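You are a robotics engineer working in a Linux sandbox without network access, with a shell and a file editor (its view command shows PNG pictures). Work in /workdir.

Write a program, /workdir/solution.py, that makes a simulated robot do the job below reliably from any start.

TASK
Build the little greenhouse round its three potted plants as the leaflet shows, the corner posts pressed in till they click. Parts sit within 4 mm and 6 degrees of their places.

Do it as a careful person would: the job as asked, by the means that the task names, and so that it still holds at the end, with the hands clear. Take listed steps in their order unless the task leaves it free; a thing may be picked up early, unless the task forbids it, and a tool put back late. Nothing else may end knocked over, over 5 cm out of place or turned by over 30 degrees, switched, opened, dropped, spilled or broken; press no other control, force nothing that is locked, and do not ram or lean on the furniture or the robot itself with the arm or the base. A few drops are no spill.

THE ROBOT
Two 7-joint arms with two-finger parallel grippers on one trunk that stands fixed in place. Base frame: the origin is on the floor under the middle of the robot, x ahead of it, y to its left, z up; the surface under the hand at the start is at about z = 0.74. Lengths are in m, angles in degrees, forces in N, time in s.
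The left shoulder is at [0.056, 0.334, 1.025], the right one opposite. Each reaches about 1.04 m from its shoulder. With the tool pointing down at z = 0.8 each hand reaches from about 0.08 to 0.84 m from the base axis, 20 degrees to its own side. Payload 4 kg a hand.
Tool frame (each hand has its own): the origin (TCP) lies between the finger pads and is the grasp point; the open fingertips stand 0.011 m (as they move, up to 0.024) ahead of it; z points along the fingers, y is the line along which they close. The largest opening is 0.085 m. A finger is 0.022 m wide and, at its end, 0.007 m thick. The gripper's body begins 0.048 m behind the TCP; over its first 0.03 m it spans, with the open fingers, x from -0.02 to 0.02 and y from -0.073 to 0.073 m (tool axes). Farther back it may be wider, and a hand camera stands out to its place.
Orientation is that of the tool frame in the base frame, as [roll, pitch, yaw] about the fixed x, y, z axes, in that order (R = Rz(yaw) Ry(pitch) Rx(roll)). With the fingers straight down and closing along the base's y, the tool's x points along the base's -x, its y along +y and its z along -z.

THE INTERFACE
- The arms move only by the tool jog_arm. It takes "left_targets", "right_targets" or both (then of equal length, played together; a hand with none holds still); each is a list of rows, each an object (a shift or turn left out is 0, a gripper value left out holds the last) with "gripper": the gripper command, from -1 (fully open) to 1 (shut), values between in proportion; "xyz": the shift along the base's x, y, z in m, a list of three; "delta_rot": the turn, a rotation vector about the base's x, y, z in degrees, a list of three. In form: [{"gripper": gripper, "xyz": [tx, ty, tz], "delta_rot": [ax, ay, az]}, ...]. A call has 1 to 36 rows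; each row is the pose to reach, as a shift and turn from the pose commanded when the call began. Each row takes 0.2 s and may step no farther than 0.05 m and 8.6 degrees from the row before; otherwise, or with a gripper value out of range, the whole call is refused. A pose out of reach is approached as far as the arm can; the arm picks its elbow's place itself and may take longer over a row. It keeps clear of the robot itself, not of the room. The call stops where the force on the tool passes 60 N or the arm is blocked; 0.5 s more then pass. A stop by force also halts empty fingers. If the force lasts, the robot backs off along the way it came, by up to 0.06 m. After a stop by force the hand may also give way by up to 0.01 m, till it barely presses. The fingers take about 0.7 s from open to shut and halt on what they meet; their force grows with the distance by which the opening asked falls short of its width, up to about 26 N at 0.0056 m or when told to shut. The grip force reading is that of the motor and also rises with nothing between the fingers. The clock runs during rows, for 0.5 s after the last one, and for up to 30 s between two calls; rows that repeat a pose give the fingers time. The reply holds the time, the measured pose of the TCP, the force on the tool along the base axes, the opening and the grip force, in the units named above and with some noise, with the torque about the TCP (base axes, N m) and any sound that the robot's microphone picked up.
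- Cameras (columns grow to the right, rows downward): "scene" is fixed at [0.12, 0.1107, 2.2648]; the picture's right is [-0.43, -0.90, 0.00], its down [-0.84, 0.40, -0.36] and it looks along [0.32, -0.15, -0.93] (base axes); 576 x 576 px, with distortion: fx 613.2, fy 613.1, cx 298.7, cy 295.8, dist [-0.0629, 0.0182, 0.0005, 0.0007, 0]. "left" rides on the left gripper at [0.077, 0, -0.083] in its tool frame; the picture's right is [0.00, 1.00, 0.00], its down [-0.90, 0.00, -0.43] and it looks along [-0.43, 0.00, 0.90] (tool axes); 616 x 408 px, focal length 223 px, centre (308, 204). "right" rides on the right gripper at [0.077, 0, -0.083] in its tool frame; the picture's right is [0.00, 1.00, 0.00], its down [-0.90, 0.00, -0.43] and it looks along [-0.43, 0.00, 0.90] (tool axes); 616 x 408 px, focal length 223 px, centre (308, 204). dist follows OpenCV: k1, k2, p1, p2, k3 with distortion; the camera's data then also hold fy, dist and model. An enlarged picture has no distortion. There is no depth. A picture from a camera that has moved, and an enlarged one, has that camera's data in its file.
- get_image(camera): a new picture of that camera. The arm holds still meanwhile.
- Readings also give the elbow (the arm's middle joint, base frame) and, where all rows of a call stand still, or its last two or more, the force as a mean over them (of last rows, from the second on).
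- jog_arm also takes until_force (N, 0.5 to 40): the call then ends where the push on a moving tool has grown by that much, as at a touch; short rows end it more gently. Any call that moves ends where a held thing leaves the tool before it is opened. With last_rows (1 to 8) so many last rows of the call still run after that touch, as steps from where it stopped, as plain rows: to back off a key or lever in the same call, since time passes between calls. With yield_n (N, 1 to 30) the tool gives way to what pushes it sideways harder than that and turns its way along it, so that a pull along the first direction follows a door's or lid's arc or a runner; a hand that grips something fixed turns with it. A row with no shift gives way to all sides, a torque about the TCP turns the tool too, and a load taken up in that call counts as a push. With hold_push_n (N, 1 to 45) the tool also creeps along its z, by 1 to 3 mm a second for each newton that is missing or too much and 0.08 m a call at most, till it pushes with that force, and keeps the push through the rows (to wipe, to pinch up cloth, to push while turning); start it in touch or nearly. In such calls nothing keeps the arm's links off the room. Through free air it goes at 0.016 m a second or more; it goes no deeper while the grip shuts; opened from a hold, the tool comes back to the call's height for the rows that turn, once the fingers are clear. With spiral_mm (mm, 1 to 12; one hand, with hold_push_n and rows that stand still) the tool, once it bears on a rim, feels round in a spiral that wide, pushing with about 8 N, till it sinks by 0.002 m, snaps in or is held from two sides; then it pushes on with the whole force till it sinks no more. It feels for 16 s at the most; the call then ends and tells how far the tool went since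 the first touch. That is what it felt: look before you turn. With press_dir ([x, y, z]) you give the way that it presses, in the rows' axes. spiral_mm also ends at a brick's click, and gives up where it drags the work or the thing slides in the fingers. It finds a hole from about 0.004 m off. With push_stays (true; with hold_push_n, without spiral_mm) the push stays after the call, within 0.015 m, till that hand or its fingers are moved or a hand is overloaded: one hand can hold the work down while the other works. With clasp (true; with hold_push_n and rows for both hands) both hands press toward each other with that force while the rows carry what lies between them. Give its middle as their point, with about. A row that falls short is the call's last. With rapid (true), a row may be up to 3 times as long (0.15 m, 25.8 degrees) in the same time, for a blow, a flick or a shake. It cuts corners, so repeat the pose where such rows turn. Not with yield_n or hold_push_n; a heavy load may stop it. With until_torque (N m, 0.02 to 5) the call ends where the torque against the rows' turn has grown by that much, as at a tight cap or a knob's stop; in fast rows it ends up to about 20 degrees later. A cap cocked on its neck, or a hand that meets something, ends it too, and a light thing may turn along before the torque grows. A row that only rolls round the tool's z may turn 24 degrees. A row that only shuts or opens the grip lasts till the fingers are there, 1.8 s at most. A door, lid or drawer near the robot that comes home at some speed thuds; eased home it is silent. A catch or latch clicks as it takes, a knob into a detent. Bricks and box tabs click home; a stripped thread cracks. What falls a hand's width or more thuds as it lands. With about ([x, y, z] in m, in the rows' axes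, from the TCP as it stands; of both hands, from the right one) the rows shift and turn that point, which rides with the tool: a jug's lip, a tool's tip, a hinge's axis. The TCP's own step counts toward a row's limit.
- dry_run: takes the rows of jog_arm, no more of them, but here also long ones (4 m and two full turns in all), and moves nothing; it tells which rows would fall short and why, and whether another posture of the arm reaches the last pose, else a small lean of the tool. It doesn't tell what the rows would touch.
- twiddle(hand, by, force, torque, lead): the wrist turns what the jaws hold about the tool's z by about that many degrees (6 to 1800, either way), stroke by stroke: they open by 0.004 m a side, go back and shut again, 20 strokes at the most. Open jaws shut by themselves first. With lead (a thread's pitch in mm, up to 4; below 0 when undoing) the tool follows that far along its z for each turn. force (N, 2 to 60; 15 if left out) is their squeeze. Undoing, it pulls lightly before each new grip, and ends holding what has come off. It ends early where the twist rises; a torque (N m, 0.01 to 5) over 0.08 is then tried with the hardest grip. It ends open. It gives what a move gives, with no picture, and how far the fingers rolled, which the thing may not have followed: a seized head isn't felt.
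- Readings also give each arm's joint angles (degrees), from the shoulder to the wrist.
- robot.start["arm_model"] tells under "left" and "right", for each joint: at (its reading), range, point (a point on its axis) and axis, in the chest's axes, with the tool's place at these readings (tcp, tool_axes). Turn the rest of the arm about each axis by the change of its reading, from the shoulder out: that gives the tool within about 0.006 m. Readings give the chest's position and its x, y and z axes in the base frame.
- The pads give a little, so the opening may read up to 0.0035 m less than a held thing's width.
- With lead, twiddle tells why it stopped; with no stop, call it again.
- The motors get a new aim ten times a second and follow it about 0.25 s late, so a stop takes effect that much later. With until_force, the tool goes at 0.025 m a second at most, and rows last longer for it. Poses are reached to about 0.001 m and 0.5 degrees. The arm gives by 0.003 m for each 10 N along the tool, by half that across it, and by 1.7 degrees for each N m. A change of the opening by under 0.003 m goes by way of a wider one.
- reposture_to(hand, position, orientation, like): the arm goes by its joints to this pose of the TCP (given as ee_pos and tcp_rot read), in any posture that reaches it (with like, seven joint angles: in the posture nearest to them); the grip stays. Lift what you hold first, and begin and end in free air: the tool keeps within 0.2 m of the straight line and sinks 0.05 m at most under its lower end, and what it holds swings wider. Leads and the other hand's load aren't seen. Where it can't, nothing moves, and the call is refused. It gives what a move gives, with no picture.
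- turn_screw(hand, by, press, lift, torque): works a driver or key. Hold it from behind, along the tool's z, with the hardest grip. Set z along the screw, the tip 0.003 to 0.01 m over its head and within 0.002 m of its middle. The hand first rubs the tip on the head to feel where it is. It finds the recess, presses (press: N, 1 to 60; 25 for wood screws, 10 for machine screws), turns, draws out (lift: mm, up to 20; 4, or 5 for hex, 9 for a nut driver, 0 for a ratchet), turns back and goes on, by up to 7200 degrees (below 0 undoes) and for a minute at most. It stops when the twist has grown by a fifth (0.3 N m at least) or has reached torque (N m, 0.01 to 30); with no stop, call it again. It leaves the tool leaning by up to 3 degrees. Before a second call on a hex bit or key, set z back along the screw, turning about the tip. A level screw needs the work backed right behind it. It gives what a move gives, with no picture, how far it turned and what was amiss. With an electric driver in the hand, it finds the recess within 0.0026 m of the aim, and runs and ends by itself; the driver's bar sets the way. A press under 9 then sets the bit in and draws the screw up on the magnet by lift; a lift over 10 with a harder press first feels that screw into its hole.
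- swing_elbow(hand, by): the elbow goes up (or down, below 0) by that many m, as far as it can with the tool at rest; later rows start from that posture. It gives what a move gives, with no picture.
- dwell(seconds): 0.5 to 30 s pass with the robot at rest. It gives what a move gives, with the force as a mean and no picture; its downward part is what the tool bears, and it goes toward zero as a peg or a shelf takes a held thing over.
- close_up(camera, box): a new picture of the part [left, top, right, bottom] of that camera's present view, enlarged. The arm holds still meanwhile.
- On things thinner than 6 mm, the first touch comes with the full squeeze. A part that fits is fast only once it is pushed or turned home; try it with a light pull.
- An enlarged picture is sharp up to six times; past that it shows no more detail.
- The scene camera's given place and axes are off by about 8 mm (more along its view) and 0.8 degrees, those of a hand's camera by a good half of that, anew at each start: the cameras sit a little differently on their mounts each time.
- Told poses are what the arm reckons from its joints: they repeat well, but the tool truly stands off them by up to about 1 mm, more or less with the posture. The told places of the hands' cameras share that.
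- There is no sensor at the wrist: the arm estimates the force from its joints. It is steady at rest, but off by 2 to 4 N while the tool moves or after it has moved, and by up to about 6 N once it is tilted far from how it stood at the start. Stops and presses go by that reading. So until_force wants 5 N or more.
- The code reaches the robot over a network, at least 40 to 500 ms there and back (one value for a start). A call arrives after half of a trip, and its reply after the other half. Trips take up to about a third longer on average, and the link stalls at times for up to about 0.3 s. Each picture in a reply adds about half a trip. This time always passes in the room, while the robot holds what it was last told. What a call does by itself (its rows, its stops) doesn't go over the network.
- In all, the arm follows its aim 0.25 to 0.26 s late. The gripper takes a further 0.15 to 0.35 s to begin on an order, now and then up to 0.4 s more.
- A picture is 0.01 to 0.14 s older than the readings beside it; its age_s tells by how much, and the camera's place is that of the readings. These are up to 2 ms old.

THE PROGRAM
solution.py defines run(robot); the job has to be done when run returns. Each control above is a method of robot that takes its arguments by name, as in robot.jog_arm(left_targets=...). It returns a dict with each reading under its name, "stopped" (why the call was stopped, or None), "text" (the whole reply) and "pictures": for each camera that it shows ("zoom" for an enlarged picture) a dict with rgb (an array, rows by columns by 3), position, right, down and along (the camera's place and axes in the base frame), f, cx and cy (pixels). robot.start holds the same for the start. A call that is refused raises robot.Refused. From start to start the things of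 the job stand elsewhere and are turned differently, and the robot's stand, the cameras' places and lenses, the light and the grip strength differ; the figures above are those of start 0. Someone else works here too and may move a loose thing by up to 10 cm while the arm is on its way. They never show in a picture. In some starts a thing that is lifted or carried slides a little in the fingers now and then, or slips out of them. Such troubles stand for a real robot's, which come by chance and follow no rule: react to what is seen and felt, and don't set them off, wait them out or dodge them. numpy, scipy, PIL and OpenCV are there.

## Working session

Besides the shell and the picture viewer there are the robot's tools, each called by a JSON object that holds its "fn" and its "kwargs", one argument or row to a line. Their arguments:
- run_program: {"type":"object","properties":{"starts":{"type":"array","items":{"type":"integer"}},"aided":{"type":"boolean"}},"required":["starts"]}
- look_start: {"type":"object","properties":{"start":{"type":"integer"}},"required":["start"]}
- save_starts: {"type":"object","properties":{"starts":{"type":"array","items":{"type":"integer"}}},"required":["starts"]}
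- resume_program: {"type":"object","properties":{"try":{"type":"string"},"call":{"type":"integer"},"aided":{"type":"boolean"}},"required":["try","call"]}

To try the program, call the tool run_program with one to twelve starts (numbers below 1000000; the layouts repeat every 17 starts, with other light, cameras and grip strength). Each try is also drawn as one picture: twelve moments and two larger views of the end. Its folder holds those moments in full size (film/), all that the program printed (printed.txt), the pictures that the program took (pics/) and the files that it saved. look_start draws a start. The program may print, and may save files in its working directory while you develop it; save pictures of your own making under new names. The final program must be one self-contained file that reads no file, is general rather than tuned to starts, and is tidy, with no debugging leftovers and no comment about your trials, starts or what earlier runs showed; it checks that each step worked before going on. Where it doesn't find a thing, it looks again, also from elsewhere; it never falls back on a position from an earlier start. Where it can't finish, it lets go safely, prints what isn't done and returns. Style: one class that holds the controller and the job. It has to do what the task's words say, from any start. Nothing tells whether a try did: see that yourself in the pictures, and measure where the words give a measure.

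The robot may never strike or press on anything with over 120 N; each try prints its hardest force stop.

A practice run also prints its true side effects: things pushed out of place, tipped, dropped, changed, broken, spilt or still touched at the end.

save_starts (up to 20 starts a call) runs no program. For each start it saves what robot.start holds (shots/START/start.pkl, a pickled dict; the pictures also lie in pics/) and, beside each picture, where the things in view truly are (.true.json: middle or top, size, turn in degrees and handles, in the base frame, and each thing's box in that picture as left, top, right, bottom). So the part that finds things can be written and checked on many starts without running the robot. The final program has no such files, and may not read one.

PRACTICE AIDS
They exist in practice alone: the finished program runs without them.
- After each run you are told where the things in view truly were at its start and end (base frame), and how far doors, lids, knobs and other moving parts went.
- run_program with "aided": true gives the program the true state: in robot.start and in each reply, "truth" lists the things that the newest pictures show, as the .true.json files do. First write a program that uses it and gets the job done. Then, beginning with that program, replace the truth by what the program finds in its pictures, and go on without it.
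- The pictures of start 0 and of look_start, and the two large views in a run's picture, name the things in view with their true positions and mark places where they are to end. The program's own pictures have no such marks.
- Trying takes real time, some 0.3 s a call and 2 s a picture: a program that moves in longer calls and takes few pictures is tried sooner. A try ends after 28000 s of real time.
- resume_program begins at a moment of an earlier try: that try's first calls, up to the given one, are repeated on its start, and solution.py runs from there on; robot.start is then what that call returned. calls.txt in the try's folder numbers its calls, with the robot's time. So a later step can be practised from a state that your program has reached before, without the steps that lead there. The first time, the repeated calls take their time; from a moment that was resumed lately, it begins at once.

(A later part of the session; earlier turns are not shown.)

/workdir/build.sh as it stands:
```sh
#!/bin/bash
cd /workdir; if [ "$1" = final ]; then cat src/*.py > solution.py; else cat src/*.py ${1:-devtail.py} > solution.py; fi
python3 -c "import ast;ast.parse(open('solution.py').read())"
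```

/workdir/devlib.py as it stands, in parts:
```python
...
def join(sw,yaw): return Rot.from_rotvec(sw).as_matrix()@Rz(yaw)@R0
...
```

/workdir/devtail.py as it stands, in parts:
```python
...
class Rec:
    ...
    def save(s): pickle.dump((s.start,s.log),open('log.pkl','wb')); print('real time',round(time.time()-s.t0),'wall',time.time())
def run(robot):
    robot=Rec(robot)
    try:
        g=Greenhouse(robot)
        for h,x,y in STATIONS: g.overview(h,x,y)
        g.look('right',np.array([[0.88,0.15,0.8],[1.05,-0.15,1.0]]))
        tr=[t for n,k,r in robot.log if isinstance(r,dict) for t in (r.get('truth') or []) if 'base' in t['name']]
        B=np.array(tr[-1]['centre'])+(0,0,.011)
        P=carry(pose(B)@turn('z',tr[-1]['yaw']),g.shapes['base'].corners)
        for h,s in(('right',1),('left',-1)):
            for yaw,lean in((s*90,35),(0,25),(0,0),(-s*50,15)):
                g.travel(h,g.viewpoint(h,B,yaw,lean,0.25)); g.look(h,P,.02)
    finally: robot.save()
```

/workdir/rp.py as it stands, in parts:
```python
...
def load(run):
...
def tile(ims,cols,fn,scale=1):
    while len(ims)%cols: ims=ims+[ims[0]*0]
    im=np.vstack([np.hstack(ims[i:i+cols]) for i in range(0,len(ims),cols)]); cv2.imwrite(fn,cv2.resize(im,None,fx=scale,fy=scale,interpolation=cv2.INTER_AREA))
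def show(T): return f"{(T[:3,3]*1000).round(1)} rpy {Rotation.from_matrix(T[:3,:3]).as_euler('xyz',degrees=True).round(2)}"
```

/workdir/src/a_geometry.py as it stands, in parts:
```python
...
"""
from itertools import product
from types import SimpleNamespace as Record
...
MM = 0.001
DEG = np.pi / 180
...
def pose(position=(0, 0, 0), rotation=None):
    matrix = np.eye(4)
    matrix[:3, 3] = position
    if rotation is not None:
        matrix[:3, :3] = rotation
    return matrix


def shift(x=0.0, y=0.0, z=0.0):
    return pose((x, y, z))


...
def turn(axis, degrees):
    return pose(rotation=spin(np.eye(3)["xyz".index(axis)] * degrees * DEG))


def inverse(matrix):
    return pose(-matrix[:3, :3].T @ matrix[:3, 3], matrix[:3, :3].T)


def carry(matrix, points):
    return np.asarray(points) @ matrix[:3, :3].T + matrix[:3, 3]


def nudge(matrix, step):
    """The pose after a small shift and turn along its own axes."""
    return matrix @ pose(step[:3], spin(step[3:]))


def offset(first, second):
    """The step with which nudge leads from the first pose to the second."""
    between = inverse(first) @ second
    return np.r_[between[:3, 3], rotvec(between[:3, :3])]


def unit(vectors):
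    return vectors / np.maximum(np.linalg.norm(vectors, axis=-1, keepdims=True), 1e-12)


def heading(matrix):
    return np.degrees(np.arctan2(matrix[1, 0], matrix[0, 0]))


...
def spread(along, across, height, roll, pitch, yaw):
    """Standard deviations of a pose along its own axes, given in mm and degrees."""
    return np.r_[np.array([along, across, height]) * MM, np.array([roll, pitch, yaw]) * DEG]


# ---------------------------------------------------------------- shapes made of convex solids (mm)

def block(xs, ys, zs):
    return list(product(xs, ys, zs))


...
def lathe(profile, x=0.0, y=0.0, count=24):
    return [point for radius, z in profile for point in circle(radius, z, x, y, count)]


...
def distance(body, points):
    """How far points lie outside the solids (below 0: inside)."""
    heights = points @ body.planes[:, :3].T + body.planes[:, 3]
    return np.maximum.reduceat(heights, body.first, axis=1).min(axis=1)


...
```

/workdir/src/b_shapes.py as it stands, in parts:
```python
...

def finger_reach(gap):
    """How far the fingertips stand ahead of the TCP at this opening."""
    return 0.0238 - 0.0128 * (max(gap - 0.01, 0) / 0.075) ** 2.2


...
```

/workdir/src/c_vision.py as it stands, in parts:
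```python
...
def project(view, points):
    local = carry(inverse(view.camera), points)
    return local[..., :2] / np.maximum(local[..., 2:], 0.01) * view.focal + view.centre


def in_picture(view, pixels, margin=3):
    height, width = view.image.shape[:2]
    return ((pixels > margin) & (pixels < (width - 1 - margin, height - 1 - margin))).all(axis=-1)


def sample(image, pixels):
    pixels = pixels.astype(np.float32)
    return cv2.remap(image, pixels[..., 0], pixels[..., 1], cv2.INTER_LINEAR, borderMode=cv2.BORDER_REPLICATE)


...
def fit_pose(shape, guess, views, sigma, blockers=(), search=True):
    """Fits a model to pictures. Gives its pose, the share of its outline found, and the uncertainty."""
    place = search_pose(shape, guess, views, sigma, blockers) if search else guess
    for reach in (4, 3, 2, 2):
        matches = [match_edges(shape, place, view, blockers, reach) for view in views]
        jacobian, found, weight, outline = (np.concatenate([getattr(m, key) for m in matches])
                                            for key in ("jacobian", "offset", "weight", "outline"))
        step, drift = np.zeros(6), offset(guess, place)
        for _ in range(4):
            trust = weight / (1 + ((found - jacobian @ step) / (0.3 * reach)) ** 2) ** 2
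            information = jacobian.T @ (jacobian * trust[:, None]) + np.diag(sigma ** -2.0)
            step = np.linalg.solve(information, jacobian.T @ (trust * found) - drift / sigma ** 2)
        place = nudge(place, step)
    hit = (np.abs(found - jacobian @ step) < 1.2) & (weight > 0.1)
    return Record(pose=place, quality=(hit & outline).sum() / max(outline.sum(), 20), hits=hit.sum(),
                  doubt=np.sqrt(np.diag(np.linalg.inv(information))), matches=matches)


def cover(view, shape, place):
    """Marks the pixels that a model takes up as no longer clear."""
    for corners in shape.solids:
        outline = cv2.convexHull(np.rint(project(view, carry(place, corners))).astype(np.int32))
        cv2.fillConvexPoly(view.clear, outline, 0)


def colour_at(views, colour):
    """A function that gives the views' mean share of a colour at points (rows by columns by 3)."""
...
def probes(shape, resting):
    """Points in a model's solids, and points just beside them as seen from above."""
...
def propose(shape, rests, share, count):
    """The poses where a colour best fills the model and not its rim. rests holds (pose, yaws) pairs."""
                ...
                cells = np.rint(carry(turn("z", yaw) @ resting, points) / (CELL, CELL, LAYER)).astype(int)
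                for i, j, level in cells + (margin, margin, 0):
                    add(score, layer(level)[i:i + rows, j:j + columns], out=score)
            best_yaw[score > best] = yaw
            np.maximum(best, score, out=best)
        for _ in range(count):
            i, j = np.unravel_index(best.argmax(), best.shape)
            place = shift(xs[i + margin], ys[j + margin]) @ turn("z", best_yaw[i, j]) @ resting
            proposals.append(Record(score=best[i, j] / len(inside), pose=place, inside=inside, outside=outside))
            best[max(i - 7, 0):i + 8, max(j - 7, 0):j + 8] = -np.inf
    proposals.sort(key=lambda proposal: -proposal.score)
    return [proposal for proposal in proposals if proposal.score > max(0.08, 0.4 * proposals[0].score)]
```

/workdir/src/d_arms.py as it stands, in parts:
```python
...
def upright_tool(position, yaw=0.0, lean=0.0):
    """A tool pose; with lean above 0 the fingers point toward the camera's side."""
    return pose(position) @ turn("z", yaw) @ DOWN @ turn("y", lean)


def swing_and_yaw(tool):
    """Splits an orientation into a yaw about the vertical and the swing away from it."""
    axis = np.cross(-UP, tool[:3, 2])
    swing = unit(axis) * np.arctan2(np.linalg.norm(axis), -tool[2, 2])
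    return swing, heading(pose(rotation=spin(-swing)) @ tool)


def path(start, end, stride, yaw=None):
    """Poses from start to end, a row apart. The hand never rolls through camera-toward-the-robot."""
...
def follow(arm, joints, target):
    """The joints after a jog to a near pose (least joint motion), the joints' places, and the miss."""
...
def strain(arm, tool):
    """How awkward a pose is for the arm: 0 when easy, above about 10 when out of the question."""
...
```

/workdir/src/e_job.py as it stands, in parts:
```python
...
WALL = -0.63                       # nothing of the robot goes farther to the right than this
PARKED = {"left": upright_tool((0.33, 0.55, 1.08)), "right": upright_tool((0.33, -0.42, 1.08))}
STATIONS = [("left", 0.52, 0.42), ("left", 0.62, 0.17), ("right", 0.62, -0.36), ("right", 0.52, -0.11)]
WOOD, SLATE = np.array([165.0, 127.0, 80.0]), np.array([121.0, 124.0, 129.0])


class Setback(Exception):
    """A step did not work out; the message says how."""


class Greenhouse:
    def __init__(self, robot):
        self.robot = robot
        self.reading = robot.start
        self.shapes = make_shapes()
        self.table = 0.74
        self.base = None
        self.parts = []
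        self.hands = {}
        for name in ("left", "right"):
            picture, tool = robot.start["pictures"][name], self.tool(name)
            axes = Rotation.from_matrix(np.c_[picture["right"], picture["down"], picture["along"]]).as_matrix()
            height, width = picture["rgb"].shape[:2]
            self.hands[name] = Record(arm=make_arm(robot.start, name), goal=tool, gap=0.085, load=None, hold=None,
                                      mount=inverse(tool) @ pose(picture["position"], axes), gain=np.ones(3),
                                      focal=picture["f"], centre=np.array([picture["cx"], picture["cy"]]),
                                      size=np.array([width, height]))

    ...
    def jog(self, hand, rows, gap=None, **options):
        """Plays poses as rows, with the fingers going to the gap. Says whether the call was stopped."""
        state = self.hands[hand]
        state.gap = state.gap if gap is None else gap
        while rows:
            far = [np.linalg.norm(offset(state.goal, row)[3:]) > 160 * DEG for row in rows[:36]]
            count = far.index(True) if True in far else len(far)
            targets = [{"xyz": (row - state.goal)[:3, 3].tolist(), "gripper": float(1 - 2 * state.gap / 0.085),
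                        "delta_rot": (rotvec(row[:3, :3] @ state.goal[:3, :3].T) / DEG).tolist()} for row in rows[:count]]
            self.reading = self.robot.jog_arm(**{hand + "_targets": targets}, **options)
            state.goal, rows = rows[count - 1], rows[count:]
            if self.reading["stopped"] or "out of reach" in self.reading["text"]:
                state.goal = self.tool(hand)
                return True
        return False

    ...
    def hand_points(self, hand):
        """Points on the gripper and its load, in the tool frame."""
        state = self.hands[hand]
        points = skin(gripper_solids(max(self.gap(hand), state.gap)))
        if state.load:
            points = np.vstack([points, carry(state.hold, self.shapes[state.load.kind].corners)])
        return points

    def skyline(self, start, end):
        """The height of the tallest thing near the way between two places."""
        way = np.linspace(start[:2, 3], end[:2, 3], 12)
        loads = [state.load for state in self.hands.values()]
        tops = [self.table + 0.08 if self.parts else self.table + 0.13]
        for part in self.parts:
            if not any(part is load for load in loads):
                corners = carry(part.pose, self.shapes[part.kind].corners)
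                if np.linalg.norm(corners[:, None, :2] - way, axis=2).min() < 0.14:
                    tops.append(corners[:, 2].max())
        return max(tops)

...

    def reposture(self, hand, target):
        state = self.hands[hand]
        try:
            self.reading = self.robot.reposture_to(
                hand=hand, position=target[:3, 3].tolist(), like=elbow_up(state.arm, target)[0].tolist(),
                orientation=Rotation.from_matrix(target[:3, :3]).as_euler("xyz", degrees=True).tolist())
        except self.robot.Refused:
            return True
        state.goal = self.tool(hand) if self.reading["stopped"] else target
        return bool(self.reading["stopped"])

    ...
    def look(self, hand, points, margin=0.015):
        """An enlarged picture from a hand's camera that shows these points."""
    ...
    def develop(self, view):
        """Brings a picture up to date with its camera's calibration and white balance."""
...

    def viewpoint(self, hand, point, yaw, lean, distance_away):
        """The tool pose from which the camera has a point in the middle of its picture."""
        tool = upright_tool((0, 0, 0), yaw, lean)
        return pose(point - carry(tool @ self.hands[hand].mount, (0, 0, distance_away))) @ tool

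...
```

```bash
cd /workdir && python3 - <<'E'
s=open('src/c_vision.py').read()
old=s[s.index("    hit = (np.abs(found - jacobian @ step) < 1.2)"):s.index("def cover(")]
new='''    hit = (np.abs(found - jacobian @ step) < 1.2) & (weight > 0.1)
    facing = unit(jacobian[outline, :3]) ** 2
    each_way = (hit[outline] @ facing + 1) / (facing.sum(axis=0) + 2)
    return Record(pose=place, quality=min(hit[outline].sum() / max(outline.sum(), 20), 1.3 * each_way.min()),
                  doubt=np.sqrt(np.diag(np.linalg.inv(information))), matches=matches)


'''
s=s.replace(old,new)
open('src/c_vision.py','w').write(s)

s=open('src/a_geometry.py').read()
s=s.replace('''# ---------------------------------------------------------------- shapes made''','''def own_axes(matrix, sigma):
    """Standard deviations along the outer axes, as those along the pose's own axes."""
    return np.sqrt(sigma.reshape(2, 3) ** 2 @ matrix[:3, :3] ** 2).ravel()


def close(first, second, metres, degrees):
    step = offset(first, second)
    return np.linalg.norm(step[:3]) < metres and np.linalg.norm(step[3:]) < degrees * DEG


# ---------------------------------------------------------------- shapes made''')
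open('src/a_geometry.py','w').write(s)

s=open('src/b_shapes.py').read()
s=s.replace('''def finger_reach(gap):''','''# How each kind is found and handled (mm and degrees). In the order in which they are sought.
#   rests: how it may lie: its turn, the height of what it lies on, and the yaws to try
#   turns: how many turns about its z leave it the same
#   grip:  the height at which it is gripped, its width there, the opening to take it and to leave it
#   tips:  how low the fingertips may go on it, the best first
#   yaws:  where the hand's camera may stand, seen from its x
#   entry: the height over its seat at which it can first touch
LEVEL = pose()
KINDS = {
    "base": Record(rests=[(LEVEL, 0, range(-180, 0, 5))], turns=2),
    "frame": Record(rests=[(LEVEL, 7, range(0, 180, 4))],
                    turns=2, grip=(36, 14, 34, 30), tips=(26,), yaws=(0,), entry=8),
    "post": Record(rests=[(LEVEL, 11, range(0, 90, 15)), (turn("y", 90), 4, range(0, 360, 10))],
                   turns=4, grip=(72, 18, 36, 32), tips=(56, 65), yaws=(0,), entry=14),
    "pot": Record(rests=[(LEVEL, 4, [0]), (turn("y", 80.3), 4, range(0, 360, 20))],
                  turns=12, grip=(37.7, 46, 66, 60), tips=(24,), yaws=(0,), entry=10),
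    "roof pane": Record(rests=[(LEVEL, 4, range(0, 180, 3)), (LEVEL, 14, range(0, 180, 3))],
                        turns=2, grip=(14, 14, 32, 28), tips=(5,), yaws=(90, 60, 120), entry=10),
    "cap": Record(rests=[(LEVEL, 5, range(0, 180, 3)), (turn("x", 49), 4, range(0, 360, 3))],
                  turns=2, grip=(13, 8, 22, 18), tips=(5,), yaws=(0,), entry=12),
    "long pane": Record(rests=[(LEVEL, 9, range(0, 180, 3))],
                        turns=2, grip=(83, 3, 20, 13), tips=(68,), yaws=(0,), entry=103),
    "short pane": Record(rests=[(LEVEL, 9, range(0, 180, 5))],
                         turns=2, grip=(83, 3, 20, 13), tips=(68,), yaws=(0,), entry=103)}
LEANS = (-45, -30, -15, 0, 12, 22, 30, 37, 45, 55)
PLANTS = {"ruby houseleek": (0.50, 0.27, 0.23), "white ghost plant": (0.34, 0.33, 0.33),
          "golden sedum": (0.44, 0.39, 0.17)}    # their shares of red, green and blue; from left to right


def leaflet():
    """The seats in the order of the leaflet: what goes there, on which part, and where on it."""
    def seat(name, kind, on, x=0, y=0, z=0, turned=LEVEL, plant=None):
        return Record(name=name, kind=kind, on=on, place=shift(x * MM, y * MM, z * MM) @ turned, plant=plant, part=None)

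    rows, ends = (("far", 1), ("near", -1)), (("right", 1), ("left", -1))
    return ([seat(f"potted {plant}", "pot", "base", x, plant=plant) for plant, x in zip(PLANTS, (-60, 0, 60))]
            + [seat(f"{row} {end} post", "post", "base", 100 * i, 55 * j) for row, j in rows for end, i in ends]
            + [seat(f"{end} wall pane", "short pane", "base", x=100 * i, turned=turn("z", 90)) for end, i in ends]
            + [seat(f"{row} wall pane", "long pane", "base", y=55 * j) for row, j in rows]
            + [seat("roof frame", "frame", "base", z=95)]
            + [seat(f"{row} roof pane", "roof pane", "frame", 0, 32.9 * j, 22.3, turn("x", -24 * j)) for row, j in rows]
            + [seat("ridge cap", "cap", "frame", z=44)])


def grasps(kind):
    """The ways to grip a kind: a cost, and the tool's pose in the part's frame."""
    spec = KINDS[kind]
    height, width = spec.grip[:2]
    for (rank, tips), yaw, lean in product(enumerate(spec.tips), spec.yaws, LEANS):
        beyond = (height - tips - 8 * abs(np.sin(lean * DEG))) / np.cos(lean * DEG)
        yield (3 * rank + (yaw != spec.yaws[0]) + ((lean - 8) / 20) ** 2,
               upright_tool((0, 0, height * MM), yaw, lean) @ shift(z=beyond * MM - finger_reach(width * MM)))


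def finger_reach(gap):''')
open('src/b_shapes.py','w').write(s)

s=open('src/e_job.py').read()
a=s.index('PARKED =');b=s.index('class Setback')
s=s[:a]+'''PARKED = {"left": upright_tool((0.33, 0.55, 1.08)), "right": upright_tool((0.33, -0.42, 1.08))}
STATIONS = [("left", 0.47, 0.42), ("left", 0.60, 0.15), ("right", 0.60, -0.36), ("right", 0.49, -0.11)]
DETOURS = [(0, 0), (0.07, 0.06), (0.0, -0.06)]          # shifts of the stations, to look from elsewhere
WOOD, SLATE = np.array([135.0, 116.0, 83.0]), np.array([121.0, 124.0, 129.0])
HOVER = shift(z=-0.1)              # from a grip to where the hand looks at the part
HOPELESS = 40                      # the cost from which a way of doing something is not tried


'''+s[b:]
s=s.replace('''        self.base = None
        self.parts = []
''','''        self.seats = leaflet()
        self.parts = []
        self.base = None
        self.surveys = 0
        self.sounds = ""
''')
s=s.replace('''            state.goal, rows = rows[count - 1], rows[count:]
''','''            self.sounds += "".join(line for line in self.reading["text"].splitlines() if line.startswith("heard"))
            state.goal, rows = rows[count - 1], rows[count:]
''')
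a=s.index('    def skyline(');b=s.index('    def reposture(')
s=s[:a]+'''    def skyline(self, start, end, without=None):
        """The height of the tallest thing near the way between two places."""
        way = np.linspace(start[:2, 3], end[:2, 3], 12)
        tops = [self.table + (0.08 if len(self.parts) > len(self.seats) else 0.14)]
        for part in self.parts:
            corners = carry(part.pose, self.shapes[part.kind].corners)
            if part is not without and np.linalg.norm(corners[:, None, :2] - way, axis=2).min() < 0.14:
                tops.append(corners[:, 2].max())
        return max(tops)

    def rehearse(self, hand, rows):
        """Whether the arm would follow these rows with its elbow up and off the wall, and end at ease."""
        joints = self.joints(hand)
        for row in rows:
            joints, points, miss = follow(self.hands[hand].arm, joints, row)
            if miss > 2 * MM or points[3, 1] < WALL + 0.12 or points[3, 2] < 1.08 or abs(joints[6]) > 170 * DEG:
                return False, False
        return True, abs(joints[2]) < 45 * DEG and 12 * DEG < joints[5] < 112 * DEG and abs(joints[6]) < 160 * DEG

    def make_room(self, hand, target):
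        """Parks the other arm if it is near this one's way."""
        other, side = ("left", 1) if hand == "right" else ("right", -1)

        def sideways(*tools):
            return [side * carry(tool, (0, 0, -back))[1] for tool in tools for back in (0, 0.31)]
        there = self.hands[other].goal
        if min(sideways(there)) - max(sideways(target, self.hands[hand].goal)) < 0.26:
            if target is not PARKED[hand] and not close(there, PARKED[other], 0.01, 5):
                self.travel(other, PARKED[other])

    def travel(self, hand, target, gap=None):
        """Goes to a pose through free air, over everything on the way, with the other arm well clear."""
        self.make_room(hand, target)
        state = self.hands[hand]
        start, points = state.goal, self.hand_points(hand)
        roll = state.arm.way * self.joints(hand)[6] / DEG
        hang = max(-(points @ row[2, :3]).min() for row in [start] + path(start, target, 1.0, roll))
        height = self.skyline(start, target, state.load) + 0.02 + hang
        up, over = (shift(z=max(0, height - place[2, 3])) @ place for place in (start, target))
        rising = path(start, up, 0.04) if up[2, 3] > start[2, 3] + MM else []
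        sinking = path(over, target, 0.04) if over[2, 3] > target[2, 3] + MM else []
        rows = rising + rising[-1:] + path(up, over, 0.048, roll) + [over] * bool(sinking) + sinking
        if not all(self.rehearse(hand, rows)):
            side = np.sign(PARKED[hand][1, 3])
            between = upright_tool((0.5, side * np.clip(side * (start + target)[1, 3] / 2, 0.12, 0.33), 0),
                                   swing_and_yaw(target)[1], 5)
            between[2, 3] = max(self.skyline(between, target, state.load) + 0.02 + hang, height) + 0.07
            there = rising + rising[-1:] + path(up, between, 0.048, roll)
            onward = path(between, over, 0.048) + [over] * bool(sinking) + sinking
            rows = there + onward
            if not all(self.rehearse(hand, rows)):
                if self.jog(hand, there if self.rehearse(hand, there)[0] else rising) or self.reposture(hand, between):
                    raise Setback(f"the {hand} arm was stopped on its way")
                rows = onward
        if self.jog(hand, rows, gap):
            raise Setback(f"the {hand} arm was stopped on its way")

'''+s[b:]
a=s.index('    def viewpoint(')
s=s[:a]+'''    def look_at(self, hand, part, margin=0.015):
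        return self.look(hand, carry(part.pose, self.shapes[part.kind].corners), margin)

    def view_from(self, hand, point, yaw, lean, away):
        """Brings the camera to face a point, with the hand turned about so, as far as the arm allows."""
        options = []
        for turned, leaned in product(range(-120, 121, 15), range(0, 51, 5)):
            tool = upright_tool((0, 0, 0), turned, leaned)
            tool = pose(point - carry(tool @ self.hands[hand].mount, (0, 0, away))) @ tool
            options.append((3 * strain(self.hands[hand].arm, tool) + ((turned - yaw) / 20) ** 2
                            + ((leaned - lean) / 8) ** 2, tool))
        self.travel(hand, min(options, key=lambda option: option[0])[1], gap=0.085)

    def overviews(self):
        """Pictures of the whole table, each time from other places than the last."""
        dx, dy = DETOURS[self.surveys % len(DETOURS)]
        self.surveys += 1
        views, tool = [], upright_tool((0, 0, 0), 0, 28)
        for hand, x, y in STATIONS:
            camera = np.array([x + dx, y + dy, self.table + 0.42])
            self.travel(hand, pose(camera - (tool @ self.hands[hand].mount)[:3, 3]) @ tool, gap=0.085)
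            views.append(self.look(hand, np.array([(0.33, y + dy, self.table), (0.84, y + dy, self.table + 0.09)]), 0))
        return views

    def balance(self, views, points, reference):
        """Sets each camera's white balance so that the median colour at these points becomes the reference."""
        for hand, state in self.hands.items():
            colours = [sample(view.rgb, pixels[None])[0][in_picture(view, pixels)]
                       for view in views if view.hand == hand for pixels in [project(view, points)]]
            state.gain = reference / np.maximum(np.median(np.vstack(colours), axis=0), 1)
        for view in views:
            self.develop(view)

    def calibrate(self):
        """Solves for both cameras' mounts and the base's pose from pictures of the base."""
        views, names, shape = [], list(self.hands), self.shapes["base"]
        for hand, inward in (("right", 1), ("left", -1)):
            for yaw, lean in ((90 * inward, 45), (45 * inward, 5), (0, 25), (-60 * inward, 30)):
                self.view_from(hand, self.base.pose[:3, 3], yaw, lean, 0.25)
                views.append(self.look_at(hand, self.base, 0.025))
        self.balance(views, carry(self.base.pose, np.array(block(range(-80, 81, 10), (-45, 45), [0])) * MM), SLATE)
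        sightings = []
        for view in views:
            fit = fit_pose(shape, self.base.pose, [view], spread(7, 7, 10, 0.6, 0.6, 1.5))
            if fit.quality > 0.5:
                found = fit.matches[0]
                good = (found.weight > 0.1) & (np.abs(found.offset) < 1.2)
                sightings.append((view, found.points[good], project(view, carry(fit.pose, found.points[good]))))
        if any(sum(view.hand == name for view, _, _ in sightings) < 3 for name in names):
            raise Setback("the cameras could not be calibrated on the base")
        sigma = np.r_[np.tile(spread(8, 8, 12, 1, 1, 1), 2), spread(20, 20, 10, 0.05, 0.05, 5)]

        def misses(steps):
            steps = steps.reshape(3, 6)
            parts = [steps.ravel() / sigma]
            for view, points, pixels in sightings:
                camera = view.tool @ nudge(self.hands[view.hand].mount, steps[names.index(view.hand)])
                trial = Record(camera=camera, focal=view.focal, centre=view.centre)
                parts.append((project(trial, carry(nudge(self.base.pose, steps[2]), points)) - pixels).ravel()
                             * 3 / np.sqrt(len(points)))
            return np.concatenate(parts)
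        steps = least_squares(misses, np.zeros(18), x_scale=sigma).x.reshape(3, 6)
        for name, step in zip(names, steps):
            self.hands[name].mount = nudge(self.hands[name].mount, step)
        self.base.pose = nudge(self.base.pose, steps[2])
        self.table = self.base.pose[2, 3] - 0.022

    # ------------------------------------------------------------ finding

    def bodies(self, *without):
        return [(self.shapes[part.kind].body, part.pose) for part in self.parts
                if not any(part is other for other in without)]

    def fit(self, part, guess, views, sigma):
        """Fits a part's model near a guess; a pot's turn about its own axis cannot be seen and is kept."""
        sigma = sigma * (1, 1, 1, 1, 1, 0.01 if part.kind == "pot" else 1)
        return fit_pose(self.shapes[part.kind], guess, views, sigma, self.bodies(part))

    def seek(self, kind, views, count, hints=()):
        """Finds up to so many further parts of a kind. Hints are poses to try besides."""
        shape, fits, found = self.shapes[kind], [], []
        share = colour_at(views, shape.colour[0])
        rests = [(shift(z=self.table + height * MM - carry(turned, shape.corners)[:, 2].min()) @ turned, yaws)
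                 for turned, height, yaws in KINDS[kind].rests]
        for guess in [*propose(shape, rests, share, count + 2), *hints]:
            sigma = own_axes(guess, spread(4, 4, 5, 2, 2, 10 if kind in ("pot", "post") else 3))
            fit = self.fit(Record(kind=kind), guess, views, sigma)
            inside, outside = (share(carry(fit.pose, points)[None]).mean() for points in probes(shape, guess))
            if fit.quality > 0.3 and inside - outside > 0.12:
                fits.append((fit.quality ** 2 * (inside - outside), fit.pose))
        for _, place in sorted(fits, key=lambda fit: -fit[0]):
            overlap = max([(distance(body, carry(inverse(there) @ place, shape.points)) < -0.5 * MM).mean()
                           for body, there in self.bodies()], default=0)
            twin = any(np.linalg.norm(carry(place, shape.points).mean(axis=0) - carry(other.pose, shape.points).mean(axis=0))
                       < 0.03 for other in found)
            if len(found) < count and overlap < 0.05 and not twin:
                found.append(Record(kind=kind, pose=place, placed=False, plant=None))
                self.parts.append(found[-1])
        return found

    def find_base(self):
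        """Finds the base and calibrates the cameras on it. Gives the pictures of the table."""
        self.parts = []
        views = self.overviews()
        self.balance(views, np.array(block(np.linspace(0.45, 0.8, 20), np.linspace(-0.5, 0.5, 50), [self.table])), WOOD)
        if not self.seek("base", views, 1):
            raise Setback("the base was not found")
        self.base = self.parts[0]
        self.base.pose = pose(self.base.pose[:3, 3]) @ turn("z", heading(self.base.pose) % 180 - 180)
        self.calibrate()
        self.base.placed = True
        return views

    def survey(self):
        """Finds all parts that are still loose."""
        views = self.overviews() if self.base and self.base.placed else self.find_base()
        last_seen, self.parts = self.parts, [part for part in self.parts if part.placed]
        for view in views:
            self.develop(view)
        for kind in KINDS:
            seats = [seat for seat in self.seats if seat.kind == kind and not seat.part]
            hints = [part.pose for part in last_seen if part.kind == kind and not part.placed]
            found = self.seek(kind, views, len(seats), hints) if seats else []
            if kind == "pot":
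                self.name_plants(found, [seat.plant for seat in seats], views)
            for view, part in product(views, self.parts):
                if part.kind == kind != "base":
                    cover(view, self.shapes[kind], part.pose)

    def name_plants(self, pots, names, views):
        """Tells the pots apart by the colour of their plants."""
        crown = np.array(lathe([(3, 56), (6, 55), (9, 53), (11, 52)], count=12)) * MM
        for pot in pots:
            pixels = [project(view, carry(pot.pose, crown)) for view in views]
            colours = np.vstack([sample(view.image, at[None])[0][in_picture(view, at) & (sample(view.clear, at[None])[0] > 0)]
                                 for view, at in zip(views, pixels)])
            pot.shade = colours.sum(axis=0) / max(colours.sum(), 1)
        order = min(permutations(names, len(pots)),
                    key=lambda order: sum(np.sum((pot.shade - PLANTS[name]) ** 2) for pot, name in zip(pots, order)))
        for pot, name in zip(pots, order):
            pot.plant = name
'''
open('src/e_job.py','w').write(s)
s=open('src/a_geometry.py').read().replace('from itertools import product','from itertools import permutations, product'); open('src/a_geometry.py','w').write(s)
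s=open('src/c_vision.py').read()
s=s.replace("proposals.append(Record(score=best[i, j] / len(inside), pose=place, inside=inside, outside=outside))","proposals.append((best[i, j] / len(inside), place))")
s=s.replace('''    proposals.sort(key=lambda proposal: -proposal.score)
    return [proposal for proposal in proposals if proposal.score > max(0.08, 0.4 * proposals[0].score)]
''','''    least = max(0.08, 0.3 * max(score for score, _ in proposals))
    return [place for score, place in proposals if score > least]
''')
open('src/c_vision.py','w').write(s)
s=open('devtail.py').read()
s=s[:s.index('def run(')]+'''def run(robot):
    robot=Rec(robot)
    try:
        g=Greenhouse(robot)
        g.survey()
        for p in g.parts: print(p.kind,p.plant,(p.pose[:3,3]*1000).round(1),Rotation.from_matrix(p.pose[:3,:3]).as_euler('xyz',degrees=True).round(1),getattr(p,'shade',np.zeros(1)).round(2))
        B=g.base.pose[:3,3]
        g.travel('left',upright_tool((B[0]+.05,B[1]+.03,1.0),0,62))
        g.look('left',B+np.array([[0.22,0.25,0],[.4,-0.25,.22]]))
    finally: robot.save()
'''
open('devtail.py','w').write(s)
E
./build.sh && cat > t3.py <<'E'
# offline survey with a replayed robot
from rp import *
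import rp
s=sys.argv[1]
g,V,log=load(s)
O=V[:4]; C=V[5:13]
it=iter(C)
g.overviews=lambda:O; g.view_from=lambda *a:None; g.look_at=lambda *a:g.develop(next(it))
t=time.time(); g.survey(); print(time.time()-t)
for p in g.parts: print(p.kind,p.plant,show(p.pose),getattr(p,'shade',''))
E
python3 t3.py 006_start11
```

```text
12.69713020324707
base None [575.2  85.3 761.3] rpy [  0.    -0.01 -90.32] 
frame None [ 625.7 -263.6  747.9] rpy [ 0.09 -0.31 96.84] 
post None [686.1 410.3 763.6] rpy [ 0.19 -1.36  1.03] 
post None [686.6 472.1 761.9] rpy [ 0.82 -1.12  2.31] 
post None [684.7 288.5 764.6] rpy [-0.83  0.75 89.05] 
post None [685.1 347.6 761.3] rpy [ 0.3   0.32 82.44] 
pot ruby houseleek [ 434.3 -344.8  756.2] rpy [  -2.15   81.08 -100.09] [0.509 0.304 0.188]
pot white ghost plant [430.1  24.6 740.2] rpy [-0.18  1.27 -0.  ] [0.342 0.343 0.316]
pot golden sedum [ 384.4 -233.5  749.1] rpy [-0.88 -0.29  0.  ] [0.483 0.413 0.105]
roof pane None [ 509.7 -204.8  756. ] rpy [-0.35  0.02 89.85] 
roof pane None [465.3 380.8 754.9] rpy [ 0.02  0.05 89.85] 
cap None [399.9 385.  754.2] rpy [-0.26 -0.89 89.35] 
long pane None [632.4 380.4 742.5] rpy [-1.5   0.46 89.73] 
short pane None [530.5 454.1 743.2] rpy [-1.33 -0.6  89.96] 
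short pane None [807.9  31.5 747.3] rpy [-0.07  0.53 81.4 ] 
```

{"fn": "run_program", "kwargs": {
  "starts": [0,1,2,4,8,9,10,12,13,14,15,16],
  "aided": true
}}

```text
start 0: the program ran to its end; ended at 83 s after 36 calls; force stops 0; side effects: none; picture: runs/007_start0/film.png
truly, at the start (base frame, m): potted ruby houseleek middle [0.561, -0.459, 0.773], turned -71.0 degrees; potted white ghost plant middle [0.486, -0.224, 0.783], turned -126.0 degrees; potted golden sedum middle [0.528, -0.099, 0.774], turned -64.0 degrees; long wall pane middle [0.673, 0.286, 0.795], turned -90.0 degrees; long wall pane middle [0.723, 0.286, 0.795], turned -90.0 degrees; short wall pane middle [0.622, 0.356, 0.795], turned -90.0 degrees; short wall pane middle [0.623, 0.216, 0.795], turned -90.0 degrees; roof frame middle [0.779, -0.366, 0.771], turned -38.0 degrees; roof pane middle [0.552, 0.322, 0.766], turned -85.0 degrees; roof pane middle [0.61, -0.305, 0.766], turned -90.0 degrees; ridge cap middle [0.49, 0.053, 0.754], turned -88.0 degrees; corner post middle [0.777, 0.376, 0.809], turned -90.0 degrees; corner post middle [0.777, 0.316, 0.809], turned -90.0 degrees; corner post middle [0.777, 0.256, 0.809], turned -90.0 degrees; corner post middle [0.777, 0.196, 0.809], turned -90.0 degrees; greenhouse roof board middle [0.645, -0.305, 0.748], turned -90.0 degrees
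truly, at the end (base frame, m): potted ruby houseleek middle [0.561, -0.459, 0.773], turned -71.0 degrees; potted white ghost plant middle [0.486, -0.224, 0.783], turned -126.0 degrees; potted golden sedum middle [0.528, -0.099, 0.774], turned -64.0 degrees; long wall pane middle [0.673, 0.286, 0.795], turned -90.0 degrees; long wall pane middle [0.723, 0.286, 0.795], turned -90.0 degrees; short wall pane middle [0.622, 0.356, 0.795], turned -90.0 degrees; short wall pane middle [0.623, 0.216, 0.795], turned -90.0 degrees; roof frame middle [0.779, -0.366, 0.771], turned -38.0 degrees; roof pane middle [0.552, 0.322, 0.766], turned -85.0 degrees; roof pane middle [0.61, -0.305, 0.766], turned -90.0 degrees; ridge cap middle [0.49, 0.053, 0.754], turned -88.0 degrees; corner post middle [0.777, 0.376, 0.809], turned -90.0 degrees; corner post middle [0.777, 0.316, 0.809], turned -90.0 degrees; corner post middle [0.777, 0.256, 0.809], turned -90.0 degrees; corner post middle [0.777, 0.196, 0.809], turned -90.0 degrees; slate base middle [0.675, -0.015, 0.756], turned -90.0 degrees
  #13 t=28.9 reposture_to []
  #21 t=44.7 reposture_to []
base None [675.  -15.1 760.6] [ -0.    0.  -89.7] [0.]
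frame None [ 780.4 -365.2  747.2] [-1.00e-01  0.00e+00  1.42e+02] [0.]
post None [775.4 377.9 763.5] [0.  0.1 2.2] [0.]
post None [774.5 256.7 768.4] [ 0.4 -0.5  0.4] [0.]
post None [774.1 316.7 763.8] [-0.7 -0.6 71. ] [0.]
post None [433.5  18.6 760.1] [ 0.6  0.4 16.7] [0.]
pot ruby houseleek [ 563.2 -461.7  736. ] [-0.6  0.7 -0. ] [0.51 0.3  0.18]
pot white ghost plant [ 488.2 -224.4  751.5] [-1.3  1.1 -0. ] [0.33 0.34 0.33]
pot golden sedum [ 529.6 -100.5  740.3] [-0.9 -0.6  0. ] [0.48 0.41 0.11]
roof pane None [ 610.6 -304.6  756.2] [-0.1 -0.4 90.3] [0.]
roof pane None [550.8 322.  754.8] [-0.1  0.4 95.6] [0.]
cap None [490.7  52.2 752.6] [-0.4  1.1 91.4] [0.]
long pane None [722.7 287.9 752.6] [-2.2  0.4 90.6] [0.]
long pane None [674.  287.7 750.7] [-2.5  0.3 90.4] [0.]
short pane None [622.8 356.9 752.8] [-1.8  0.4 90.2] [0.]
short pane None [623.8 218.2 752.8] [-1.6  0.6 89.9] [0.]
  #34 t=80.9 reposture_to []
real time 136 wall 1798033812.9094517

start 1: the program ran to its end; ended at 85 s after 36 calls; force stops 0; side effects: none; picture: runs/007_start1/film.png
truly, at the start (base frame, m): potted ruby houseleek middle [0.475, -0.277, 0.782], turned -129.0 degrees; potted white ghost plant middle [0.46, -0.128, 0.762], turned -142.0 degrees; potted golden sedum middle [0.53, -0.454, 0.774], turned -144.0 degrees; long wall pane middle [0.629, 0.28, 0.795], turned -90.0 degrees; long wall pane middle [0.679, 0.28, 0.795], turned -90.0 degrees; short wall pane middle [0.579, 0.35, 0.795], turned -90.0 degrees; short wall pane middle [0.579, 0.21, 0.795], turned -90.0 degrees; roof frame middle [0.694, -0.282, 0.771], turned 93.0 degrees; roof pane middle [0.515, 0.28, 0.766], turned -90.0 degrees; roof pane middle [0.448, -0.466, 0.756],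 turned 87.0 degrees; ridge cap middle [0.452, 0.28, 0.765], turned -90.0 degrees; corner post middle [0.733, 0.37, 0.809], turned -90.0 degrees; corner post middle [0.733, 0.31, 0.809], turned -90.0 degrees; corner post middle [0.733, 0.25, 0.809], turned -90.0 degrees; corner post middle [0.733, 0.19, 0.809], turned -90.0 degrees; greenhouse pane board middle [0.595, 0.28, 0.755], turned -90.0 degrees
truly, at the end (base frame, m): potted ruby houseleek middle [0.475, -0.277, 0.782], turned -129.0 degrees; potted white ghost plant middle [0.46, -0.128, 0.762], turned -142.0 degrees; potted golden sedum middle [0.53, -0.454, 0.774], turned -144.0 degrees; long wall pane middle [0.629, 0.28, 0.795], turned -90.0 degrees; long wall pane middle [0.679, 0.28, 0.795], turned -90.0 degrees; short wall pane middle [0.579, 0.35, 0.795], turned -90.0 degrees; short wall pane middle [0.579, 0.21, 0.795], turned -90.0 degrees; roof frame middle [0.694, -0.282, 0.771], turned 93.0 degrees; roof pane middle [0.515, 0.28, 0.766], turned -90.0 degrees; roof pane middle [0.448, -0.466, 0.756], turned 87.0 degrees; ridge cap middle [0.452, 0.28, 0.765], turned -90.0 degrees; corner post middle [0.733, 0.37, 0.809], turned -90.0 degrees; corner post middle [0.733, 0.31, 0.809], turned -90.0 degrees; corner post middle [0.733, 0.25, 0.809], turned -90.0 degrees; corner post middle [0.733, 0.19, 0.809], turned -90.0 degrees; slate base middle [0.625, -0.015, 0.756], turned -90.0 degrees
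  #13 t=28.6 reposture_to []
  #21 t=44.1 reposture_to []
base None [624.9 -15.  761.9] [ -0.   0. -90.] [0.]
frame None [ 695.1 -281.6  750. ] [-0.4  0.3 93.5] [0.]
post None [732.1 370.3 767. ] [-0.3 -0.2 92. ] [0.]
post None [732.6 250.4 767.1] [-0.4  0.2 89.5] [0.]
post None [733.4 189.9 766.1] [-0.5 -0.4  1.5] [0.]
post None [377.2 475.5 753.5] [-35.3  89.8  52.9] [0.]
pot white ghost plant [ 458.1 -161.5  754.1] [-6.7 80.1 80.1] [0.33 0.34 0.33]
pot ruby houseleek [ 475.9 -276.8  750.7] [-0.5  0.5 -0. ] [0.5  0.31 0.19]
pot golden sedum [ 531.3 -453.4  741. ] [0.4 0.1 0. ] [0.46 0.41 0.13]
roof pane None [515.3 280.6 757.5] [ 0.2 -0.3 90.1] [0.]
cap None [452.7 281.  764.7] [-0.5 -0.5 90. ] [0.]
long pane None [630.2 279.9 748.9] [-1.3 -0.1 90.1] [0.]
long pane None [680.4 279.  749.9] [-1.8  0.4 89.8] [0.]
short pane None [ 474.6 -414.5  747.3] [ 0.5  1.4 85.8] [0.]
  #34 t=82.7 reposture_to []
real time 140 wall 1798033818.2301087

start 2: the program ran to its end; ended at 106 s after 37 calls; force stops 0; side effects: none; picture: runs/007_start2/film.png
truly, at the start (base frame, m): potted ruby houseleek middle [0.362, -0.147, 0.773], turned 16.0 degrees; potted white ghost plant middle [0.446, -0.096, 0.774], turned 68.0 degrees; potted golden sedum middle [0.382, -0.3, 0.783], turned 3.0 degrees; long wall pane middle [0.576, 0.294, 0.795], turned -93.0 degrees; long wall pane middle [0.626, 0.292, 0.795], turned -93.0 degrees; short wall pane middle [0.53, 0.367, 0.795], turned -93.0 degrees; short wall pane middle [0.523, 0.227, 0.795], turned -93.0 degrees; roof frame middle [0.686, -0.388, 0.77], turned -79.0 degrees; roof pane middle [0.45, 0.337, 0.764], turned 86.0 degrees; roof pane middle [0.51, -0.305, 0.766], turned -90.0 degrees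; ridge cap middle [0.349, 0.127, 0.754], turned -90.0 degrees; corner post middle [0.685, 0.379, 0.809], turned -93.0 degrees; corner post middle [0.682, 0.319, 0.809], turned -93.0 degrees; corner post middle [0.679, 0.259, 0.809], turned -93.0 degrees; corner post middle [0.676, 0.199, 0.809], turned -93.0 degrees; greenhouse pane board middle [0.543, 0.296, 0.755], turned -93.0 degrees
truly, at the end (base frame, m): potted ruby houseleek middle [0.362, -0.147, 0.773], turned 16.0 degrees; potted white ghost plant middle [0.446, -0.096, 0.774], turned 68.0 degrees; potted golden sedum middle [0.382, -0.3, 0.783], turned 3.0 degrees; long wall pane middle [0.576, 0.294, 0.795], turned -93.0 degrees; long wall pane middle [0.626, 0.292, 0.795], turned -93.0 degrees; short wall pane middle [0.53, 0.367, 0.795], turned -93.0 degrees; short wall pane middle [0.523, 0.227, 0.795], turned -93.0 degrees; roof frame middle [0.686, -0.388, 0.77], turned -79.0 degrees; roof pane middle [0.45, 0.337, 0.764], turned 86.0 degrees; roof pane middle [0.51, -0.305, 0.766], turned -90.0 degrees; ridge cap middle [0.349, 0.127, 0.754], turned -90.0 degrees; corner post middle [0.685, 0.379, 0.809], turned -93.0 degrees; corner post middle [0.682, 0.319, 0.809], turned -93.0 degrees; corner post middle [0.679, 0.259, 0.809], turned -93.0 degrees; corner post middle [0.676, 0.199, 0.809], turned -93.0 degrees; slate base middle [0.575, -0.015, 0.756], turned -90.0 degrees
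  #14 t=36.8 reposture_to []
  #22 t=56.5 reposture_to []
base None [575.8 -15.2 760.5] [  0.    0.  -90.2] [0.]
frame None [ 685.5 -385.4  745.6] [  3.1  -2.5 100.7] [0.]
post None [690.5 380.  762.8] [-1.6 -0.1 86.2] [0.]
post None [686.9 318.7 763.4] [-1.6  0.7 85.8] [0.]
post None [679.2 199.7 764.1] [-0.1 -0.8 -3.8] [0.]
post None [682.2 259.7 763.6] [-0.5  0.  86.1] [0.]
pot ruby houseleek [ 362.7 -145.8  740.4] [0.2 0.1 0. ] [0.53 0.3  0.17]
pot golden sedum [ 379.4 -298.8  746.3] [-0.7  0.2 -0. ] [0.48 0.41 0.11]
roof pane None [ 510.5 -303.4  755.5] [ 0.  -0.8 90.1] [0.]
roof pane None [452.2 339.2 750.9] [-0.8 -2.8 86.3] [0.]
cap None [353.3 137.9 758.1] [ 0.3  0.4 90.4] [0.]
long pane None [631.5 292.4 746.1] [-2.2  0.4 86.9] [0.]
long pane None [572.  295.5 745.6] [ 3.6  0.4 87. ] [0.]
short pane None [792.5 491.7 745.5] [  1.1  -0.8 126.4] [0.]
  #35 t=102.1 reposture_to []
real time 179 wall 1798033801.2175684

start 4: the program ran to its end; ended at 109 s after 40 calls; force stops 0; side effects: none; picture: runs/007_start4/film.png
truly, at the start (base frame, m): potted ruby houseleek middle [0.443, -0.279, 0.782], turned 128.0 degrees; potted white ghost plant middle [0.474, 0.0, 0.774], turned 48.0 degrees; potted golden sedum middle [0.474, -0.094, 0.774], turned 6.0 degrees; long wall pane middle [0.629, 0.28, 0.795], turned -90.0 degrees; long wall pane middle [0.679, 0.28, 0.795], turned -90.0 degrees; short wall pane middle [0.579, 0.35, 0.795], turned -90.0 degrees; short wall pane middle [0.579, 0.21, 0.795], turned -90.0 degrees; roof frame middle [0.672, -0.366, 0.771], turned 85.0 degrees; roof pane middle [0.515, 0.28, 0.766], turned -90.0 degrees; roof pane middle [0.56, -0.305, 0.766], turned -90.0 degrees; ridge cap middle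 [0.452, 0.28, 0.765], turned -90.0 degrees; corner post middle [0.733, 0.37, 0.809], turned -90.0 degrees; corner post middle [0.733, 0.31, 0.809], turned -90.0 degrees; corner post middle [0.733, 0.25, 0.809], turned -90.0 degrees; corner post middle [0.733, 0.19, 0.809], turned -90.0 degrees; greenhouse pane board middle [0.595, 0.28, 0.755], turned -90.0 degrees
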